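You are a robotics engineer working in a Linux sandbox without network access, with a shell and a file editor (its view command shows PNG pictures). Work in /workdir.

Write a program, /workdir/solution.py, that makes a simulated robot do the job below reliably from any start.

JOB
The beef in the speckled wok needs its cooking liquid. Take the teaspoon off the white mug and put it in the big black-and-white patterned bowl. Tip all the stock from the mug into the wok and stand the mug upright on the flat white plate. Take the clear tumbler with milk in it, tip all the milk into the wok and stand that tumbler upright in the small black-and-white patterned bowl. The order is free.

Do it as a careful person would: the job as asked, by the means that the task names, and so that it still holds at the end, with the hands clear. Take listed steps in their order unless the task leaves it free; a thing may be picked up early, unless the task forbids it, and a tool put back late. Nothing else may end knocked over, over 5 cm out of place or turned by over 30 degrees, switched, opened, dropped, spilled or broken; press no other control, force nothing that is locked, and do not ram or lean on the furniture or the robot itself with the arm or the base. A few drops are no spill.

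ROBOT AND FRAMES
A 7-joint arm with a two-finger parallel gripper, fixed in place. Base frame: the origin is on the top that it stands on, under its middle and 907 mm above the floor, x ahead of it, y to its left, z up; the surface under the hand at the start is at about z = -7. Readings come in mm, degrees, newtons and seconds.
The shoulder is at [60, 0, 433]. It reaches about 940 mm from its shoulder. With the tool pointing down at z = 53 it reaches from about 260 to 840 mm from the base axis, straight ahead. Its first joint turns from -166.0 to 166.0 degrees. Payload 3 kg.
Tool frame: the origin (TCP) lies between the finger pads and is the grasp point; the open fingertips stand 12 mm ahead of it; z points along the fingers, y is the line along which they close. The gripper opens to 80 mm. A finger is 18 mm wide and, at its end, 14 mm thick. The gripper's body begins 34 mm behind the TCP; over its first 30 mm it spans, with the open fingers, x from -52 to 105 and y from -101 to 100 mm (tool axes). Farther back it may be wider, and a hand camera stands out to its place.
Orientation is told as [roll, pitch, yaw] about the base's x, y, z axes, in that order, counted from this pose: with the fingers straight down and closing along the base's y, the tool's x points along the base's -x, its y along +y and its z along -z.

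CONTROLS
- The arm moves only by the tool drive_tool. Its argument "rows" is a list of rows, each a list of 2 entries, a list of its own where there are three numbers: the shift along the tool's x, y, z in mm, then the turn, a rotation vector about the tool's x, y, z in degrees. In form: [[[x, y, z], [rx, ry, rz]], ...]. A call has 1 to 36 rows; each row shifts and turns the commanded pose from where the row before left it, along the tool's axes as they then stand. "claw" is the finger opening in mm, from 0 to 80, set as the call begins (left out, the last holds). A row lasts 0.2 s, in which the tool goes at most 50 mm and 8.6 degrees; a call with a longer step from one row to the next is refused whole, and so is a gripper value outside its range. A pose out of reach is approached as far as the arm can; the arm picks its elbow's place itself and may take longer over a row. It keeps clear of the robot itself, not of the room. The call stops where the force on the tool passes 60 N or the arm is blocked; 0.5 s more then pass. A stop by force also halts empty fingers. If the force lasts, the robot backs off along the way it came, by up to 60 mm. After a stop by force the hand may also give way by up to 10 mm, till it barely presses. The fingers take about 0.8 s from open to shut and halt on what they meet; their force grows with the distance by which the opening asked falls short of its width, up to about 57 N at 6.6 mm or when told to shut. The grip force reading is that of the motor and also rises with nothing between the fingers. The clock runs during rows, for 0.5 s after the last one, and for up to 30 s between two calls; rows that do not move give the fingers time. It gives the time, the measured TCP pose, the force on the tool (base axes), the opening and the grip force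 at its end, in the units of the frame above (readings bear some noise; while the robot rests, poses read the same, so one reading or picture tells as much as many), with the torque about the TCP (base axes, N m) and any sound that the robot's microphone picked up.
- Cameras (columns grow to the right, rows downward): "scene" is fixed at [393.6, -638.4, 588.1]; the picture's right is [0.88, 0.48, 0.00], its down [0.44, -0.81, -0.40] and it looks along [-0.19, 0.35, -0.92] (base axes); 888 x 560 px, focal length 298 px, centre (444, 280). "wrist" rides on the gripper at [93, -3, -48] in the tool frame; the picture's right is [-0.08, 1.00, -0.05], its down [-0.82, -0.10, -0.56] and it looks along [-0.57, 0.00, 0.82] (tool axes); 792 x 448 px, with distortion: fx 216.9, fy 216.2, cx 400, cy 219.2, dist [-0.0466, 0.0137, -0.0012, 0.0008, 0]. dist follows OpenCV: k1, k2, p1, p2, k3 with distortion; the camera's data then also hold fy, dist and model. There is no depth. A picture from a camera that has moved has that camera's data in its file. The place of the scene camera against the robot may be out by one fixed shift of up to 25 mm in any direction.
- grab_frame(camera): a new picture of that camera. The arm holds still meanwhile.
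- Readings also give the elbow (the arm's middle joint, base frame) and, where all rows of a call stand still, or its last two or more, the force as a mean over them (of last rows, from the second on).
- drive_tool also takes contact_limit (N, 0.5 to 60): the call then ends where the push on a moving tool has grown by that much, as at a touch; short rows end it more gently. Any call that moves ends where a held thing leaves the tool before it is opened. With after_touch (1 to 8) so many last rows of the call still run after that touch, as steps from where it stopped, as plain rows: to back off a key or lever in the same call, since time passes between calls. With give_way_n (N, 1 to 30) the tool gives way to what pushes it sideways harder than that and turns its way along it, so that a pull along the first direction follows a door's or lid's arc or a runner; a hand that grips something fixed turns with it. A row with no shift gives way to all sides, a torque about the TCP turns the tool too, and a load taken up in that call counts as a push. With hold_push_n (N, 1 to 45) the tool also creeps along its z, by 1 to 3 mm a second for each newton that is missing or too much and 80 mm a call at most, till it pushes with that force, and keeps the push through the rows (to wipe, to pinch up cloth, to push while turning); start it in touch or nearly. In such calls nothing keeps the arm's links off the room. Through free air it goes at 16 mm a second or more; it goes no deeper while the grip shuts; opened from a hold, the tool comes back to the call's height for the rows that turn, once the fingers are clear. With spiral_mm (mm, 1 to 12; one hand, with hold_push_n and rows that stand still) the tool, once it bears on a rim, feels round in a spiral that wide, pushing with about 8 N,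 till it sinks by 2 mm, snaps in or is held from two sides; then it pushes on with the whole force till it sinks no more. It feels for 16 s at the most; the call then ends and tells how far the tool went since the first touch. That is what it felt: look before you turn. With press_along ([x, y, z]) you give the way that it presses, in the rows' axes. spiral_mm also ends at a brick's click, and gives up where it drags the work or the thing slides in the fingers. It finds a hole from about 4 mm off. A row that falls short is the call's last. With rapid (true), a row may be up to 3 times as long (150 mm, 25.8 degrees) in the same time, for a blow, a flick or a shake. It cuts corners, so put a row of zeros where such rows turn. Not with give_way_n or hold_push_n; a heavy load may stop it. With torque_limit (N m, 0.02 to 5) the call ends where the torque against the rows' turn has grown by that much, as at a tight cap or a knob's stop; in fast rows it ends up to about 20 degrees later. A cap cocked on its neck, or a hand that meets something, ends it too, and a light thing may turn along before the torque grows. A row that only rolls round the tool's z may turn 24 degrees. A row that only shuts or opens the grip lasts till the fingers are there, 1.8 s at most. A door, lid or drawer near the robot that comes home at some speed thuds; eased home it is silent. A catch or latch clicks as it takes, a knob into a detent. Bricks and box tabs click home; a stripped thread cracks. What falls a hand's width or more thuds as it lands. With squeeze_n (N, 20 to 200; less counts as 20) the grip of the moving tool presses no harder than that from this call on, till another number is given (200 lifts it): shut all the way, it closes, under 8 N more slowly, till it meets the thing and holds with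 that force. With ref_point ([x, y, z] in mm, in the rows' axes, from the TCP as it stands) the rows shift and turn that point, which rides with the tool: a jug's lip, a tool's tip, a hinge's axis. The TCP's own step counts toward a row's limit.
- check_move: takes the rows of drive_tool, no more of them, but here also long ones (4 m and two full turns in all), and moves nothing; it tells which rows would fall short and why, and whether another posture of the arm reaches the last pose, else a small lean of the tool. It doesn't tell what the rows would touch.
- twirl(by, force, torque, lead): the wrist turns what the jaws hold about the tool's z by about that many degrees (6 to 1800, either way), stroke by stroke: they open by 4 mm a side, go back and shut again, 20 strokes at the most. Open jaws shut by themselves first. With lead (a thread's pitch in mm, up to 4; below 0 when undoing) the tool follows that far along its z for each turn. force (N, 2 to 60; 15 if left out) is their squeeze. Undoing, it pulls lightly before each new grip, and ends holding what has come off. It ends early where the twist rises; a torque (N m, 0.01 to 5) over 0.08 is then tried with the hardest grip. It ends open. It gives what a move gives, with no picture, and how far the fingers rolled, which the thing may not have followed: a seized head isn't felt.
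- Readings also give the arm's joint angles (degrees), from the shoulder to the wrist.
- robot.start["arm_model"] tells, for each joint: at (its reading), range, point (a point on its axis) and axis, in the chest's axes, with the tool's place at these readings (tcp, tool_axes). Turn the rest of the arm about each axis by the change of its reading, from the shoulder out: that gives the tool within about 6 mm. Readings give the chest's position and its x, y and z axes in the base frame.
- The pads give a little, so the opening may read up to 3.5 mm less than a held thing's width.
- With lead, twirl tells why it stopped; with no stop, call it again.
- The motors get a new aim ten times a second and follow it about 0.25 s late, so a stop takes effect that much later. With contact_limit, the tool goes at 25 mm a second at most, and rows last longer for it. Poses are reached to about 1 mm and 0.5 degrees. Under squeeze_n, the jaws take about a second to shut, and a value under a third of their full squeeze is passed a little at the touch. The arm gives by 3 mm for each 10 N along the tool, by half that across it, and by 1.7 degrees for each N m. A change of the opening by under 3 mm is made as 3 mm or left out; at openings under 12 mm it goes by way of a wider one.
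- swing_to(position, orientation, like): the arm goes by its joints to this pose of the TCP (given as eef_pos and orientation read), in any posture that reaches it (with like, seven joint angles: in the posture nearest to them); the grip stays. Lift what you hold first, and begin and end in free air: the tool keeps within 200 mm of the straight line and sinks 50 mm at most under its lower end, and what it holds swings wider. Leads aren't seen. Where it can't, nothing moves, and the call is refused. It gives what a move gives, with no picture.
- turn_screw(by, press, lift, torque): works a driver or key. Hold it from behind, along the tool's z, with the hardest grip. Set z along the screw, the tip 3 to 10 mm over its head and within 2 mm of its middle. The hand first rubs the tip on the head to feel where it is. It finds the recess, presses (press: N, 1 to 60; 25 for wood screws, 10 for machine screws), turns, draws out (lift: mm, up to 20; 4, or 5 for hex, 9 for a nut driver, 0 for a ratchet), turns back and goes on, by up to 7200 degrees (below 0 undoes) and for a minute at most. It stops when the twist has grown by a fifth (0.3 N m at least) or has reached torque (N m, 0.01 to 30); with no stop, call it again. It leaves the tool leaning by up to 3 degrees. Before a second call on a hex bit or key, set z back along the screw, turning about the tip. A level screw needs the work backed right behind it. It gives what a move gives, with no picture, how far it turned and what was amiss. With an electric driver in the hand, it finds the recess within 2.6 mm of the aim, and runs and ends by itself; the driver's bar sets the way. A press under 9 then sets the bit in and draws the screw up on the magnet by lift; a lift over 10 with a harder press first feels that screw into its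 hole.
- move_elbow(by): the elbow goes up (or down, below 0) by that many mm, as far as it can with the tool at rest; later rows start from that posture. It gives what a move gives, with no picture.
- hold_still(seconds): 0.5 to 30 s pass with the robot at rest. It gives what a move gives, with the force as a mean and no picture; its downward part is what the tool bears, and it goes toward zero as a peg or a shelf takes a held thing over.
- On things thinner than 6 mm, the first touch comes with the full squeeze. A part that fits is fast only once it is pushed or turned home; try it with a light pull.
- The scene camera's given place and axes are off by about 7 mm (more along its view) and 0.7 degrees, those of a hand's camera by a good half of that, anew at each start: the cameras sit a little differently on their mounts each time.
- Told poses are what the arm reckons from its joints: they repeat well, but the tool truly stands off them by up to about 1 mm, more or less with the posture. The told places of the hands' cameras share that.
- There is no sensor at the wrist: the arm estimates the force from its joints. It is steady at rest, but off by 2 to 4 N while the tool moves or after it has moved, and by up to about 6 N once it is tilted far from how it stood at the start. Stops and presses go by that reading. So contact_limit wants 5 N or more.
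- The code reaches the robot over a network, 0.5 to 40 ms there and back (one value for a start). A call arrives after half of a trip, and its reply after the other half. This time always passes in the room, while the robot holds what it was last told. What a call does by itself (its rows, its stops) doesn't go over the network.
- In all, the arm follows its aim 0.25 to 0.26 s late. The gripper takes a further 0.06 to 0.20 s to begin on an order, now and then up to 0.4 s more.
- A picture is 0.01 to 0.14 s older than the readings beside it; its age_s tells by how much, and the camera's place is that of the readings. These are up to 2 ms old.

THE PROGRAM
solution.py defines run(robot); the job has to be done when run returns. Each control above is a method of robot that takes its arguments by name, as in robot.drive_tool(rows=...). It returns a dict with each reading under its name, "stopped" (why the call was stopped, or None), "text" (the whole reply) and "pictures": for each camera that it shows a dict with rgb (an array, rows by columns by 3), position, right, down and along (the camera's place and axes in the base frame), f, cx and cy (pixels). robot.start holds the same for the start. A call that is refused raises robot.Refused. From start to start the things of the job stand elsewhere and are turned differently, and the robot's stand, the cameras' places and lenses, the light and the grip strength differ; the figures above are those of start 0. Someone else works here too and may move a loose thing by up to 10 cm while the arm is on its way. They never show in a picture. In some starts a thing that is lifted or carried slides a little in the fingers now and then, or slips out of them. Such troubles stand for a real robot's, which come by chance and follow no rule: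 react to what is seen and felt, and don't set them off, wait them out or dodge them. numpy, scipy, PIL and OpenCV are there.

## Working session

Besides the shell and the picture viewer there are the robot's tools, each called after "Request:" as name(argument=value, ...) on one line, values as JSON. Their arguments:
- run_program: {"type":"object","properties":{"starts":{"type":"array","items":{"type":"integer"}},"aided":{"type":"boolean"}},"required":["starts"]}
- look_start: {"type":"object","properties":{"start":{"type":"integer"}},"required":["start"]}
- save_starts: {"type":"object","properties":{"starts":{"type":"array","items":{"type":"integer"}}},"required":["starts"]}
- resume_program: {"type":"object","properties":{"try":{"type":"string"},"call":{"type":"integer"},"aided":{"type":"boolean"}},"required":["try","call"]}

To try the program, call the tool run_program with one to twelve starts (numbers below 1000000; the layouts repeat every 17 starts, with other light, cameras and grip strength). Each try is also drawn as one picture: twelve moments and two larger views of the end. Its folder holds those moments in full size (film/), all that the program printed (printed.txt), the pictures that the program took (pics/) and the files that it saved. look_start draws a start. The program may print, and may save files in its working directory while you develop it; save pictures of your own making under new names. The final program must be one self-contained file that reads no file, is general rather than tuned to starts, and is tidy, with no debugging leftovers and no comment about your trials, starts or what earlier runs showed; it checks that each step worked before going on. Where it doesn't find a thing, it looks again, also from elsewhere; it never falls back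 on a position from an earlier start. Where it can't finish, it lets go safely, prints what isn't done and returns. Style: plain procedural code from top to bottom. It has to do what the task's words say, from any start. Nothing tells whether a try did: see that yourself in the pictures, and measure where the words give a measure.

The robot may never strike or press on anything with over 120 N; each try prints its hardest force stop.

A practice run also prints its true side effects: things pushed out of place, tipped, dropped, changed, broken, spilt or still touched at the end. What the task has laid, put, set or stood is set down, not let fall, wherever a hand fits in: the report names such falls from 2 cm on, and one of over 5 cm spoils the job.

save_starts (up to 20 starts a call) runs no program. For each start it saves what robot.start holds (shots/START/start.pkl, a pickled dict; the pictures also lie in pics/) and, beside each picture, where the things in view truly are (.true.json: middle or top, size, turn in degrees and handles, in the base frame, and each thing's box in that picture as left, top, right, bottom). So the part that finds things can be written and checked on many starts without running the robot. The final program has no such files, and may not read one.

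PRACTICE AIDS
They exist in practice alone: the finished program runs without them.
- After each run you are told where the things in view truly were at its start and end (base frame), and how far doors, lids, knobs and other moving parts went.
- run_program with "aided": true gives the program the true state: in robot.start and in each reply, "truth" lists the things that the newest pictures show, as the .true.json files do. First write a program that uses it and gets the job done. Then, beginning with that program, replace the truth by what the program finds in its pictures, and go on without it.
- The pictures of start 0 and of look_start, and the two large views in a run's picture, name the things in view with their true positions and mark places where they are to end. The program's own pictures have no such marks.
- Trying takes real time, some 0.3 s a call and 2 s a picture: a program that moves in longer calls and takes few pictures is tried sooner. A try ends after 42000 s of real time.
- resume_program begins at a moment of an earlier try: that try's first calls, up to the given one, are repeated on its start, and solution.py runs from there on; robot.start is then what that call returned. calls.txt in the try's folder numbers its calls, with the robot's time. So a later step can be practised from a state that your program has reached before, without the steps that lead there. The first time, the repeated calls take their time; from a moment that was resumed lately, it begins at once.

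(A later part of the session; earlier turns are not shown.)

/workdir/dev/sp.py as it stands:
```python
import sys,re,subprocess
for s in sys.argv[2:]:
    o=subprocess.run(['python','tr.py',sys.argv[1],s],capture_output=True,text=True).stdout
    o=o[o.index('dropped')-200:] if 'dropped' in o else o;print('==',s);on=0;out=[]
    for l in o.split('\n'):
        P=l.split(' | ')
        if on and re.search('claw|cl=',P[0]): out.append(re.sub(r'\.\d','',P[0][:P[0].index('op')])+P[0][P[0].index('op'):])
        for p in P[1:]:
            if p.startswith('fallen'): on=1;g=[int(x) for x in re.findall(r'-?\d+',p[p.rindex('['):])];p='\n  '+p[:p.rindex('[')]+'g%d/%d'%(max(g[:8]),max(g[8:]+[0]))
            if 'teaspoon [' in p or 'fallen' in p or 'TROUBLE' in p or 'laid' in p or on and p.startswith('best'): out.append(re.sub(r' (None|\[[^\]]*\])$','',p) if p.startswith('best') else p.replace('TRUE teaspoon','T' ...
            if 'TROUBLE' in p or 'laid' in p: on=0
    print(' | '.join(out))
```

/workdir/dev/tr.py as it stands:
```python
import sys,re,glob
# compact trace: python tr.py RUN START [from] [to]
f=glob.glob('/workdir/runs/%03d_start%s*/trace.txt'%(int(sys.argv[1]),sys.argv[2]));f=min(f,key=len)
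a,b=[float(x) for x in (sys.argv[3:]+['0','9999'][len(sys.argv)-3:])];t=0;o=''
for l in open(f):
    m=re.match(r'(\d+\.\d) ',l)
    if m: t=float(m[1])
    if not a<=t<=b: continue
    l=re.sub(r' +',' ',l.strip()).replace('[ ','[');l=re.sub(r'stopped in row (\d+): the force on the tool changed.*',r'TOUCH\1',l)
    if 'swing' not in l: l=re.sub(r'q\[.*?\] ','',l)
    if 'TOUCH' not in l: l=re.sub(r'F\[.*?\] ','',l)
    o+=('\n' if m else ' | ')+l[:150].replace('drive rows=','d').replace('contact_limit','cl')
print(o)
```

Request:
run_program(starts=[52,53,54,55,56,57,58,46], aided=true)

```text
start 52: the program ran to its end; ended at 269 s after 148 calls; force stops 0; side effects: teaspoon was let fall 2 cm into its place; picture: runs/026_start52/film.png
truly, at the start (base frame, mm): teaspoon middle [787.0, 172.0, 92.0], turned -135.0 degrees; serving bowl middle [697.0, 581.0, 33.0], turned 101.0 degrees; mug middle [774.0, 159.0, 38.0], turned -135.0 degrees; speckled wok middle [585.0, -29.0, 49.0], turned 168.0 degrees; side plate middle [814.0, 349.0, 1.0], turned -121.0 degrees; tumbler middle [650.0, 251.0, 37.0], turned -139.0 degrees; cereal bowl middle [420.0, 344.0, 20.0], turned -32.0 degrees
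truly, at the end (base frame, mm): teaspoon middle [711.0, 593.0, 19.0], turned -139.0 degrees; serving bowl middle [697.0, 581.0, 33.0], turned 101.0 degrees; mug middle [808.0, 331.0, 45.0], turned -104.0 degrees; speckled wok middle [585.0, -29.0, 49.0], turned 168.0 degrees; side plate middle [814.0, 349.0, 1.0], turned -121.0 degrees; tumbler middle [419.0, 344.0, 50.0], turned -167.0 degrees; cereal bowl middle [419.0, 344.0, 20.0], turned -32.0 degrees; measuring jug middle [957.0, 482.0, 63.0], turned 101.0 degrees; top left unit drawer middle [956.0, 618.0, -130.0], slid to 0.0 (shut 0.0, open 475.0); sweet soy bottle middle [932.0, 250.0, 82.0], turned -90.0 degrees; dip dish middle [1076.0, 624.0, 6.0], turned -123.0 degrees
truly, parts that move: top hob unit pan drawer slides from 0 (shut) to 475 (open) mm: 0 at the start, 0 to 0 on the way, 0 at the end; left zone key slides from 0 (shut) to 2 (open) mm: -0 at the start, -0 to -0 on the way, -0 at the end; minus key slides from 0 (shut) to 2 (open) mm: -0 at the start, -0 to -0 on the way, -0 at the end; plus key slides from 0 (shut) to 2 (open) mm: -0 at the start, -0 to -0 on the way, -0 at the end; top left unit drawer slides from 0 (shut) to 475 (open) mm: 0 at the start, 0 to 0 on the way, 0 at the end; second left unit drawer slides from 0 (shut) to 475 (open) mm: 0 at the start, 0 to 0 on the way, 0 at the end
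Trouble with the teaspoon: dropped.
Trouble with the teaspoon: dropped.
Trouble with the teaspoon: the teaspoon is not to be seen.

start 53: the program ran to its end; ended at 213 s after 112 calls; force stops 0; side effects: none; picture: runs/026_start53/film.png
truly, at the start (base frame, mm): teaspoon middle [365.0, -713.0, 94.0], turned 153.0 degrees; serving bowl middle [722.0, -552.0, 35.0], turned 134.0 degrees; mug middle [349.0, -705.0, 40.0], turned 153.0 degrees; speckled wok middle [99.0, -556.0, 51.0], turned 97.0 degrees; side plate middle [520.0, -672.0, 3.0], turned 153.0 degrees; tumbler middle [404.0, -546.0, 39.0], turned 147.0 degrees; cereal bowl middle [508.0, -316.0, 22.0], turned -165.0 degrees; cooker hood light button middle [58.0, -194.0, 753.0], slid to -0.0 (shut 0.0, open 2.0); plus key middle [30.0, -335.0, -2.0], slid to -0.0 (shut 0.0, open 2.0); right zone key middle [-45.0, -277.0, -2.0], slid to -0.0 (shut 0.0, open 2.0); minus key middle [69.0, -366.0, -2.0], slid to -0.0 (shut 0.0, open 2.0); hob power key middle [-120.0, -218.0, -2.0], slid to -0.0 (shut 0.0, open 2.0)
truly, at the end (base frame, mm): teaspoon middle [721.0, -534.0, 21.0], turned -86.0 degrees; serving bowl middle [722.0, -552.0, 35.0], turned 134.0 degrees; mug middle [501.0, -676.0, 46.0], turned -169.0 degrees; speckled wok middle [99.0, -556.0, 51.0], turned 97.0 degrees; side plate middle [520.0, -672.0, 3.0], turned 153.0 degrees; tumbler middle [508.0, -316.0, 51.0], turned -180.0 degrees; cereal bowl middle [508.0, -315.0, 22.0], turned -165.0 degrees; measuring jug middle [662.0, -832.0, 65.0], turned -20.0 degrees; top left unit drawer middle [811.0, -770.0, -128.0], slid to 0.0 (shut 0.0, open 475.0); dip dish middle [841.0, -887.0, 8.0],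 turned 87.0 degrees
truly, parts that move: cooker hood light button slides from 0 (shut) to 2 (open) mm: -0 at the start, -0 to -0 on the way, -0 at the end; plus key slides from 0 (shut) to 2 (open) mm: -0 at the start, -0 to -0 on the way, -0 at the end; right zone key slides from 0 (shut) to 2 (open) mm: -0 at the start, -0 to -0 on the way, -0 at the end; minus key slides from 0 (shut) to 2 (open) mm: -0 at the start, -0 to -0 on the way, -0 at the end; hob power key slides from 0 (shut) to 2 (open) mm: -0 at the start, -0 to -0 on the way, -0 at the end; top hob unit pan drawer slides from 0 (shut) to 475 (open) mm: 0 at the start, 0 to 0 on the way, 0 at the end; left zone key slides from 0 (shut) to 2 (open) mm: -0 at the start, -0 to -0 on the way, -0 at the end; top left unit drawer slides from 0 (shut) to 475 (open) mm: 0 at the start, 0 to 0 on the way, 0 at the end
Trouble with the teaspoon: dropped.
Trouble with the teaspoon: the arm has no room for a move.

start 54: the program did not end by itself; ended at 190 s after 109 calls; force stops 0; side effects: teaspoon was let fall 5 cm into its place; picture: runs/026_start54/film.png
truly, at the start (base frame, mm): teaspoon middle [750.0, -375.0, 96.0], turned 174.0 degrees; serving bowl middle [877.0, 68.0, 38.0], turned 117.0 degrees; mug middle [732.0, -373.0, 43.0], turned 174.0 degrees; speckled wok middle [458.0, -359.0, 54.0], turned 117.0 degrees; side plate middle [888.0, -215.0, 6.0], turned -174.0 degrees; tumbler middle [688.0, -220.0, 42.0], turned 164.0 degrees; cereal bowl middle [602.0, 72.0, 24.0], turned 101.0 degrees; left zone key middle [419.0, -247.0, 1.0], slid to -0.0 (shut 0.0, open 2.0); minus key middle [324.0, -247.0, 1.0], slid to -0.0 (shut 0.0, open 2.0); garlic slice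 middle [454.0, -375.0, 28.0], turned -132.0 degrees; beef chunk middle [481.0, -361.0, 19.0], turned 179.0 degrees; beef chunk middle [435.0, -370.0, 22.0], turned 165.0 degrees; shallot slice middle [416.0, -375.0, 26.0], turned -140.0 degrees; beef chunk middle [509.0, -358.0, 19.0], turned 175.0 degrees; beef chunk middle [547.0, -350.0, 22.0], turned -120.0 degrees; beef chunk middle [533.0, -364.0, 19.0], turned 168.0 degrees
truly, at the end (base frame, mm): teaspoon middle [686.0, -465.0, 3.0], turned -111.0 degrees; serving bowl middle [877.0, 68.0, 38.0], turned 117.0 degrees; mug middle [869.0, -218.0, 49.0], turned -169.0 degrees; speckled wok middle [458.0, -359.0, 54.0], turned 117.0 degrees; side plate middle [888.0, -215.0, 6.0], turned -174.0 degrees; tumbler middle [601.0, 72.0, 54.0], turned 140.0 degrees; cereal bowl middle [601.0, 72.0, 24.0], turned 101.0 degrees; sweet soy bottle middle [913.0, -388.0, 87.0], turned 162.0 degrees; lid middle [990.0, -347.0, 50.0], turned -149.0 degrees; salt jar middle [990.0, -347.0, 25.0], turned -149.0 degrees; measuring jug middle [1091.0, -233.0, 68.0], turned 35.0 degrees; sunflower oil bottle middle [810.0, -506.0, 132.0], turned 165.0 degrees; canister middle [944.0, -511.0, 63.0], turned -172.0 degrees; dip dish middle [1251.0, -171.0, 11.0], turned -143.0 degrees; spice jar middle [896.0, -493.0, 476.0], turned 170.0 degrees; tomato middle [1229.0, -384.0, 33.0], turned -160.0 degrees
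truly, parts that move: left zone key slides from 0 (shut) to 2 (open) mm: -0 at the start, -0 to -0 on the way, -0 at the end; minus key slides from 0 (shut) to 2 (open) mm: -0 at the start, -0 to -0 on the way, -0 at the end; plus key slides from 0 (shut) to 2 (open) mm: -0 at the start, -0 to -0 on the way, -0 at the end; top hob unit pan drawer slides from 0 (shut) to 475 (open) mm: 0 at the start, 0 to 0 on the way, 0 at the end
Trouble with the teaspoon: dropped.
Trouble with the teaspoon: the arm has no room for a move.
Trouble with the teaspoon: the arm has no room for a move.

start 55: the program ran to its end; ended at 90 s after 44 calls; force stops 0; side effects: teaspoon was let fall 3 cm into its place; picture: runs/026_start55/film.png
truly, at the start (base frame, mm): teaspoon middle [297.0, -744.0, 96.0], turned 125.0 degrees; serving bowl middle [691.0, -572.0, 38.0], turned -51.0 degrees; mug middle [287.0, -729.0, 43.0], turned 125.0 degrees; speckled wok middle [75.0, -543.0, 53.0], turned 82.0 degrees; side plate middle [490.0, -700.0, 5.0], turned 144.0 degrees; tumbler middle [386.0, -560.0, 41.0], turned 149.0 degrees; cereal bowl middle [488.0, -408.0, 24.0], turned 82.0 degrees; left zone key middle [130.0, -426.0, 0.0], slid to -0.0 (shut 0.0, open 2.0); garlic slice middle [62.0, -554.0, 27.0], turned -167.0 degrees; shallot slice middle [32.0, -532.0, 26.0], turned -175.0 degrees; beef chunk middle [50.0, -539.0, 22.0], turned 130.0 degrees; minus key middle [59.0, -362.0, 0.0], slid to -0.0 (shut 0.0, open 2.0); beef chunk middle [93.0, -558.0, 19.0], turned 144.0 degrees; shallot slice middle [34.0, -565.0, 28.0], turned -169.0 degrees; beef chunk middle [118.0, -571.0, 19.0], turned 140.0 degrees; beef chunk middle [30.0, -546.0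, 22.0], turned 165.0 degrees
truly, at the end (base frame, mm): teaspoon middle [702.0, -586.0, 24.0], turned 129.0 degrees; serving bowl middle [691.0, -572.0, 38.0], turned -51.0 degrees; mug middle [287.0, -729.0, 43.0], turned 125.0 degrees; speckled wok middle [75.0, -543.0, 53.0], turned 82.0 degrees; side plate middle [490.0, -700.0, 5.0], turned 144.0 degrees; tumbler middle [386.0, -560.0, 41.0], turned 149.0 degrees; cereal bowl middle [488.0, -408.0, 24.0], turned 82.0 degrees; measuring jug middle [670.0, -812.0, 68.0], turned -2.0 degrees; sweet soy bottle middle [440.0, -892.0, 87.0], turned 166.0 degrees
truly, parts that move: left zone key slides from 0 (shut) to 2 (open) mm: -0 at the start, -0 to -0 on the way, -0 at the end; minus key slides from 0 (shut) to 2 (open) mm: -0 at the start, -0 to -0 on the way, -0 at the end; plus key slides from 0 (shut) to 2 (open) mm: -0 at the start, -0 to -0 on the way, -0 at the end; right zone key slides from 0 (shut) to 2 (open) mm: -0 at the start, -0 to -0 on the way, -0 at the end
Trouble with the teaspoon: dropped.

start 56: the program did not end by itself; ended at 158 s after 106 calls; force stops 0; side effects: none; picture: runs/026_start56/film.png
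truly, at the start (base frame, mm): teaspoon middle [317.0, -780.0, 95.0], turned 130.0 degrees; serving bowl middle [735.0, -593.0, 37.0], turned 136.0 degrees; mug middle [305.0, -766.0, 42.0], turned 130.0 degrees; speckled wok middle [90.0, -557.0, 52.0], turned 71.0 degrees; side plate middle [508.0, -751.0, 4.0], turned 135.0 degrees; tumbler middle [381.0, -619.0, 40.0], turned 137.0 degrees; cereal bowl middle [480.0, -361.0, 23.0], turned 92.0 degrees
truly, at the end (base frame, mm): teaspoon middle [321.0, -665.0, 1.0], turned 82.0 degrees; serving bowl middle [735.0, -593.0, 37.0], turned 136.0 degrees; mug middle [483.0, -734.0, 48.0], turned 164.0 degrees; speckled wok middle [90.0, -557.0, 52.0], turned 71.0 degrees; side plate middle [508.0, -751.0, 4.0], turned 135.0 degrees; tumbler middle [480.0, -361.0, 53.0], turned 111.0 degrees; cereal bowl middle [480.0, -361.0, 23.0], turned 92.0 degrees; sweet soy bottle middle [418.0, -926.0, 86.0], turned -178.0 degrees; measuring jug middle [688.0, -882.0, 67.0], turned 11.0 degrees; sunflower oil bottle middle [269.0, -889.0, 131.0], turned -177.0 degrees; salt jar middle [552.0, -963.0, 23.0], turned -176.0 degrees; beef chunk middle [156.0, -675.0, 27.0], turned 47.0 degrees; canister middle [363.0, -1022.0, 62.0], turned 139.0 degrees; beef chunk middle [141.0, -682.0, 21.0], turned 159.0 degrees; beef chunk middle [138.0, -650.0, 19.0], turned 115.0 degrees; beef chunk middle [132.0, -707.0, 28.0], turned 26.0 degrees
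truly, parts that move: left zone key slides from 0 (shut) to 2 (open) mm: -0 at the start, -0 to -0 on the way, -0 at the end; minus key slides from 0 (shut) to 2 (open) mm: -0 at the start, -0 to -0 on the way, -0 at the end
Trouble with the teaspoon: dropped.
Trouble with the teaspoon: dropped.

start 57: the program ran to its end; ended at 295 s after 141 calls; force stops 0; side effects: beef was pushed out of place; beef was pushed out of place; beef was pushed out of place; teaspoon was let fall 3 cm into its place; picture: runs/026_start57/film.png
truly, at the start (base frame, mm): teaspoon middle [728.0, -385.0, 95.0], turned -174.0 degrees; serving bowl middle [832.0, -19.0, 37.0], turned -2.0 degrees; mug middle [710.0, -387.0, 42.0], turned -174.0 degrees; speckled wok middle [428.0, -392.0, 52.0], turned 118.0 degrees; side plate middle [886.0, -237.0, 4.0], turned 179.0 degrees; tumbler middle [683.0, -228.0, 40.0], turned 169.0 degrees; cereal bowl middle [540.0, 52.0, 23.0], turned -7.0 degrees
truly, at the end (base frame, mm): teaspoon middle [828.0, -38.0, 23.0], turned -115.0 degrees; serving bowl middle [832.0, -20.0, 37.0], turned -2.0 degrees; mug middle [861.0, -246.0, 48.0], turned -136.0 degrees; speckled wok middle [425.0, -391.0, 52.0], turned 117.0 degrees; side plate middle [886.0, -237.0, 4.0], turned 179.0 degrees; tumbler middle [540.0, 52.0, 53.0], turned -167.0 degrees; cereal bowl middle [540.0, 51.0, 23.0], turned -7.0 degrees; measuring jug middle [1077.0, -205.0, 67.0], turned 73.0 degrees; sweet soy bottle middle [930.0, -428.0, 86.0], turned 150.0 degrees; top left unit drawer middle [1152.0, -134.0, -127.0], slid to 0.0 (shut 0.0, open 475.0); salt jar middle [1037.0, -387.0, 23.0], turned -144.0 degrees; dip dish middle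 [1216.0, -187.0, 9.0], turned 155.0 degrees
truly, parts that move: left zone key slides from 0 (shut) to 2 (open) mm: -0 at the start, -0 to -0 on the way, -0 at the end; top hob unit pan drawer slides from 0 (shut) to 475 (open) mm: 0 at the start, 0 to 0 on the way, 0 at the end; minus key slides from 0 (shut) to 2 (open) mm: -0 at the start, -0 to -0 on the way, -0 at the end; top left unit drawer slides from 0 (shut) to 475 (open) mm: 0 at the start, 0 to 0 on the way, 0 at the end
Trouble with the teaspoon: dropped.
Trouble with the teaspoon: the teaspoon is not in the fingers.
Trouble with the teaspoon: the teaspoon is not to be seen.
Trouble with the teaspoon: the hand does not get down to the teaspoon.

start 58: the program ran to its end; ended at 256 s after 151 calls; force stops 0; side effects: beef was pushed out of place; beef was pushed out of place; beef was pushed out of place; beef was pushed out of place; beef was pushed out of place; beef was pushed out of place; picture: runs/026_start58/film.png
truly, at the start (base frame, mm): teaspoon middle [753.0, -411.0, 92.0], turned -174.0 degrees; serving bowl middle [946.0, -61.0, 34.0], turned -125.0 degrees; mug middle [735.0, -413.0, 39.0], turned -174.0 degrees; speckled wok middle [458.0, -419.0, 49.0], turned 131.0 degrees; side plate middle [864.0, -282.0, 1.0], turned 166.0 degrees; tumbler middle [694.0, -250.0, 37.0], turned 160.0 degrees; cereal bowl middle [697.0, -5.0, 20.0], turned 76.0 degrees; minus key middle [322.0, -278.0, -4.0], slid to -0.0 (shut 0.0, open 2.0); plus key middle [273.0, -273.0, -4.0], slid to -0.0 (shut 0.0, open 2.0); left zone key middle [417.0, -287.0, -4.0], slid to -0.0 (shut 0.0, open 2.0); right zone key middle [178.0, -264.0, -4.0], slid to -0.0 (shut 0.0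, open 2.0)
truly, at the end (base frame, mm): teaspoon middle [543.0, -460.0, 24.0], turned 67.0 degrees; serving bowl middle [946.0, -61.0, 34.0], turned -125.0 degrees; mug middle [847.0, -289.0, 45.0], turned -161.0 degrees; speckled wok middle [458.0, -419.0, 49.0], turned 131.0 degrees; side plate middle [864.0, -282.0, 1.0], turned 166.0 degrees; tumbler middle [698.0, -5.0, 50.0], turned -155.0 degrees; cereal bowl middle [698.0, -5.0, 20.0], turned 76.0 degrees; left zone key middle [417.0, -287.0, -4.0], slid to -0.0 (shut 0.0, open 2.0); top hob unit pan drawer middle [468.0, -150.0, -131.0], slid to 0.0 (shut 0.0, open 475.0); minus key middle [322.0, -278.0, -4.0], slid to -0.0 (shut 0.0, open 2.0); beef chunk middle [480.0, -415.0, 16.0], turned -165.0 degrees; beef chunk middle [517.0, -425.0, 16.0], turned -122.0 degrees; beef chunk middle [563.0, -438.0, 13.0], turned -169.0 degrees
truly, parts that move: minus key slides from 0 (shut) to 2 (open) mm: -0 at the start, -0 to -0 on the way, -0 at the end; plus key slides from 0 (shut) to 2 (open) mm: -0 at the start, -0 to -0 on the way, -0 at the end; left zone key slides from 0 (shut) to 2 (open) mm: -0 at the start, -0 to -0 on the way, -0 at the end; right zone key slides from 0 (shut) to 2 (open) mm: -0 at the start, -0 to -0 on the way, -0 at the end; hob power key slides from 0 (shut) to 2 (open) mm: -0 at the start, -0 to -0 on the way, -0 at the end; top hob unit pan drawer slides from 0 (shut) to 475 (open) mm: 0 at the start, 0 to 0 on the way, 0 at the end; top left unit drawer slides from 0 (shut) to 475 (open) mm: 0 at the start, 0 to 0 on the way, 0 at the end
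Trouble with the teaspoon: dropped.
Trouble with the teaspoon: dropped.
Trouble with the teaspoon: the teaspoon is not to be seen.
Trouble with the teaspoon: the teaspoon is not to be seen.
Trouble with the teaspoon: the teaspoon is not to be seen.
Trouble with the teaspoon: the teaspoon is not to be seen.
Not done: the teaspoon is not set down at the big bowl.

start 46: the program did not end by itself; ended at 168 s after 98 calls; force stops 0; side effects: teaspoon was let fall 5 cm into its place; picture: runs/026_start46/film.png
truly, at the start (base frame, mm): teaspoon middle [688.0, -446.0, 94.0], turned 157.0 degrees; serving bowl middle [928.0, -83.0, 35.0], turned 68.0 degrees; mug middle [671.0, -439.0, 40.0], turned 157.0 degrees; speckled wok middle [386.0, -458.0, 51.0], turned 143.0 degrees; side plate middle [832.0, -328.0, 3.0], turned -170.0 degrees; tumbler middle [642.0, -274.0, 39.0], turned 168.0 degrees; cereal bowl middle [715.0, -101.0, 22.0], turned 64.0 degrees; left zone key middle [376.0, -305.0, -2.0], slid to -0.0 (shut 0.0, open 2.0); beef chunk middle [456.0, -431.0, 17.0], turned -166.0 degrees; minus key middle [282.0, -295.0, -2.0], slid to -0.0 (shut 0.0, open 2.0); beef chunk middle [431.0, -435.0, 16.0], turned -159.0 degrees; beef chunk middle [519.0, -430.0, 26.0], turned 123.0 degrees; beef chunk middle [408.0, -450.0, 16.0], turned -155.0 degrees; beef chunk middle [489.0, -441.0, 17.0], turned -171.0 degrees; garlic slice middle [390.0, -475.0, 25.0], turned -107.0 degrees; shallot slice middle [498.0, -458.0, 25.0], turned -107.0 degrees
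truly, at the end (base frame, mm): teaspoon middle [633.0, -414.0, 0.0], turned 93.0 degrees; serving bowl middle [928.0, -83.0, 35.0], turned 68.0 degrees; mug middle [815.0, -328.0, 46.0], turned 172.0 degrees; speckled wok middle [386.0, -458.0, 51.0], turned 143.0 degrees; side plate middle [832.0, -328.0, 3.0], turned -170.0 degrees; tumbler middle [716.0, -101.0, 51.0], turned -147.0 degrees; cereal bowl middle [716.0, -101.0, 22.0], turned 64.0 degrees; lid middle [815.0, -506.0, 171.0], turned 134.0 degrees; sweet soy bottle middle [815.0, -506.0, 84.0], turned 134.0 degrees; lid middle [931.0, -480.0, 47.0], turned 116.0 degrees; measuring jug middle [1049.0, -290.0, 65.0], turned 49.0 degrees; salt jar middle [931.0, -480.0, 22.0], turned 116.0 degrees; sunflower oil bottle middle [715.0, -593.0, 129.0], turned -137.0 degrees; lid middle [715.0, -593.0, 260.0], turned -137.0 degrees; lid middle [852.0, -636.0, 136.0], turned 132.0 degrees; canister middle [852.0, -636.0, 60.0], turned 132.0 degrees
truly, parts that move: left zone key slides from 0 (shut) to 2 (open) mm: -0 at the start, -0 to -0 on the way, -0 at the end; minus key slides from 0 (shut) to 2 (open) mm: -0 at the start, -0 to -0 on the way, -0 at the end; plus key slides from 0 (shut) to 2 (open) mm: -0 at the start, -0 to -0 on the way, -0 at the end; right zone key slides from 0 (shut) to 2 (open) mm: -0 at the start, -0 to -0 on the way, -0 at the end; top hob unit pan drawer slides from 0 (shut) to 475 (open) mm: 0 at the start, 0 to 0 on the way, 0 at the end; top left unit drawer slides from 0 (shut) to 475 (open) mm: 0 at the start, 0 to 0 on the way, 0 at the end
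Trouble with the teaspoon: dropped.
Trouble with the teaspoon: the arm has no room for a move.
```

```bash
cd /workdir/dev; cat > sp.sh <<'E'
python sp.py "$@" | sed 's/TROUBLE the /!/g; s/ of [0-9]* ease/ e/g; s/ cost / c/g; s/claw=//g; s/ | /|/g; s/\.[0-9]* / /g; s/\.[0-9]*]/]/g; s/ F\[[^]]*\]//g'
E
sh sp.sh 26 52 53 54 55 56 57 58 46
```

```text
== 52
T [787 172 116 -135 3]|T [784 171 92 -135 8]|TROUBLE dropped|T [784 171 116 -136 8]|T [739 145 56 -160 70]|TROUBLE dropped|T [727 140 49 -165 58]|T [725 143 47 -173 56]|T [724 145 46 -176 55]|T [683 178 -2 136 13]|
  fallen [955 190 2] -59 g18/0|!teaspoon is not to be seen|
  fallen [682 178 -7] -42 g55/0|238 d2 66 [769 343 155] op 65.8/0.1|best 38 e 1 c3|253 d28 cl=6 [676 183 11] op 65.8/0 TOUCH27|255 d2 0 [678 184 12] op 4.1/51.5|T [684 179 -2 135 7]|T [682 178 24 135 7]|T [683 178 120 135 7]|best 170 e 13 c28|T [689 573 142 -140 13]|T [684 573 60 -140 8]|266 d5 cl=6 [680 568 60] op 4.1/52.3|T [685 573 46 -140 8]|267 d2 12 [680 568 60] op 12.0/0.0|T [711 593 19 -139 18]|laid 0.58
== 53
T [365 -714 118 153 1]|T [272 -719 37 -165 45]|TROUBLE dropped|T [255 -730 0 -169 5]|
  fallen [251 -730 11] 11 g32/20|63 d2 66 [360 -669 150 ] op 65.6/0.0|best 180 e -25 c14|!arm has no room for a move|
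  fallen [251 -731 -4] 11 g34/0|180 d2 66 [508 -630 156] op 65.9/0.0|best 183 e 1 c11|195 d28 cl=6 [296 -722 8] op 65.9/0 TOUCH28|197 d2 0 [295 -722 9 ] op 7.4/33.2|T [260 -746 0 -146 2]|T [261 -746 25 -146 2]|T [285 -761 125 -147 2]|best 18 e 1 c14|T [717 -529 139 -78 4]|T [717 -522 47 -78 22]|209 d6 cl=6 [708 -487 56] op 7.4/32.9|T [716 -523 30 -79 24]|210 d2 15 [708 -487 55] op 15.4/0.0|T [721 -534 21 -86 16]|laid 0.59
== 54

== 55
T [298 -744 122 124 3]|T [286 -664 47 74 52]|TROUBLE dropped|T [305 -630 7 83 9]|T [304 -625 2 82 13]|
  fallen [302 -626 -2] -96 g42/15|57 d2 66 [298 -700 152] op 66.1/0.0|best 28 e 1 c11|73 d28 cl=6 [303 -618 11] op 66.1/0 TOUCH28|76 d2 0 [303 -618 12] op 1.7/62.2|T [297 -622 7 52 94]|T [297 -621 32 52 94]|T [298 -622 130 52 94]|best 86 e 8 c16|T [679 -561 155 127 98]|T [682 -563 72 127 96]|86 d6 cl=6 [679 -553 58] op 1.7/61.8|T [682 -563 55 126 95]|87 d2 9 [679 -554 59] op 9.5/0.1|T [702 -586 24 129 16]|laid 0.50
== 56

== 57
T [728 -386 120 -174 3]|T [674 -421 54 -106 68]|TROUBLE dropped|T [677 -422 50 -104 56]|
  fallen [686 -401 61] 75 g9/30|59 d2 66 [699 -354 148] op 66.3/0.1|best 42 e 10 c8|69 d26 cl=6 [692 -371 112] op 66.3/0.0|71 d2 0 [692 -371 113] op 0.0/39.8|!teaspoon is not in the fingers|T [676 -428 47 -103 52]|T [679 -494 1 -95 13]|
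  fallen [639 -483 -5] -99 g13/0|!teaspoon is not to be seen|
  fallen [677 -494 -5] 85 g46/0|203 d2 66 [840 -207 158] op 66.0/0.1|best 137 e 2 c42|224 d28 cl=6 [680 -450 32] op 66.0/0 TOUCH22|!hand does not get down to the teaspoon|
  fallen [678 -491 13] 84 g46/0|251 d2 66 [840 -208 160] op 66.0/0.0|best 81 e -3 c22|273 d28 cl=6 [680 -475 8] op 66.0/0 TOUCH28|275 d2 0 [682 -477 14 ] op 1.7/52.8|T [658 -492 8 -146 92]|T [655 -489 21 -145 91]|T [654 -492 133 -145 91]|best 363 e 25 c0|T [700 -267 179 -143 73]|T [823 -42 137 -111 95]|T [819 -46 65 -111 91]|292 d6 cl=6 [832 -18 55 ] op 1.7/53.1|T [820 -45 50 -111 91]|293 d2 9 [832 -18 54] op 9.2/0.1|T [828 -38 23 -115 16]|laid 0.54
== 58
T [754 -411 117 -174 3]|T [753 -412 92 -174 13]|TROUBLE dropped|T [754 -413 117 -175 14]|T [754 -414 92 -175 14]|TROUBLE dropped|T [755 -415 92 -173 17]|T [757 -416 92 -174 17]|T [759 -421 92 -175 8]|T [759 -420 92 -175 4]|T [758 -421 96 -175 9]|T [759 -420 119 -174 9]|T [759 -422 216 -175 7]|T [565 -445 215 120 7]|T [545 -464 206 69 48]|T [545 -443 35 65 45]|T [543 -459 24 68 6]|
  fallen [755 -603 8] -117 g11/0|!teaspoon is not to be seen|
  fallen [914 -275 2] 147 g9/0|!teaspoon is not to be seen|
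  fallen [767 -0 -5] 57 g14/0|!teaspoon is not to be seen|
  fallen [774 3 7] -130 g15/0|!teaspoon is not to be seen
== 46
```

```bash
cd /workdir/dev; tail -3 ../runs/026_start54/printed.txt | cut -c1-300; python tr.py 26 57 200 280 | grep -v "rim wok" | cut -c1-210; grep -E "^22[0-9]" ../runs/026_start57/trace.txt | cut -c1-130
```

```text
Trouble with the teaspoon: dropped.
Trouble with the teaspoon: the arm has no room for a move.
Trouble with the teaspoon: the arm has no room for a move.

203.3 d2 claw=66 [840. -207.4 158.8] op 66.0/0.1 | best 137 of 192 ease 2 cost 42 [-15.1 70.3 -36.3 66.4 59.2 55.1 88.5]
216.8 swing [527.8 -454.7 150.6] q[-31 49 -18 87 24 62 36] op 66.0/0.1
219.5 swing [681.1 -449.9 111. ] q[-16 70 -35 66 58 55 89] op 66.0/0.1
224.5 d28 cl=6 [680. -450.3 32.4] F[1.1 2.3 2.9] op 66.0/0.1 TOUCH22 | TROUBLE the hand does not get down to the teaspoon
226.8 d9 [678.7 -451.4 154. ] op 66.0/0.1 | best 0 of 1 ease 25 cost 0 [78.1 43.1 -65.9 142.1 37.5 10.8 -139.1]
229.7 swing [570. -429.9 196.3] q[13 57 -56 104 52 40 20] op 66.0/0.0
234.1 swing [578.2 -22.8 235.1] q[77 42 -66 143 32 10 -135] op 66.0/0.0 | pic 36
236.0 d5 [759.8 -103.5 239.5] op 66.0/0.0 | pic 37
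242.2 d6 [840.1 -208.7 160.7] op 66.0/0.0 | pic 39 | rim mug 0 [875. -233.5 98. ] 0.994 0.54 | spoon [878.4 -264.1 98. ] -161 0.21 | fallen [678.4 -491.6 13.9] 84 [42 41 43 45 43 45 41 46]
251.4 d2 claw=66 [840.2 -208.7 160.7] op 66.0/0.0 | best 81 of 192 ease -3 cost 22 [-19.2 73.3 -36. 59.5 57.8 57.3 91. ]
264.0 swing [530.6 -540.8 187.5] q[-8 64 -50 81 22 55 -5] op 66.0/0.0
266.9 swing [680. -477.3 112.6] q[-19 73 -36 59 58 57 91] op 66.0/0.1
273.1 d28 cl=6 [680.4 -475.9 8.2] F[0.1 2.3 2.1] op 66.0/0.0 TOUCH28
273.9 d1 [681.4 -475.9 9.2] op 66.0/0.0
275.6 d2 claw=0 [682.7 -477.3 14. ] op 1.7/52.8 | TRUE teaspoon [658 -492 8 -146 92]
276.7 d3 [679.5 -474. 27.5] op 1.7/53.0 | TRUE teaspoon [655 -489 21 -145 91] | TRUE speckled wok [426 -391 52 118 1]
279.1 d9 [679. -477.6 139.3] op 1.7/52.9 | TRUE teaspoon [654 -492 133 -145 91] | best 363 of 432 ease 25 cost 0 [1.3 57.9 -11. 75.3 64.7 47.7 72.1]
224.5 drive rows=28 contact_limit=6 [ 680.  -450.3   32.4] q[-20  80 -32  57  58  51  90] F[1.1 2.3 2.9] op 66.0/0.1 stopped in ro
226.8 drive rows=9 [ 678.7 -451.4  154. ] q[-15  64 -35  70  55  56  90] F[0.5 1.7 0.5] op 66.0/0.1  
229.7 swing  [ 570.  -429.9  196.3] q[ 13  57 -56 104  52  40  20] F[ 0.1  0.1 -0.8] op 66.0/0.0  
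```

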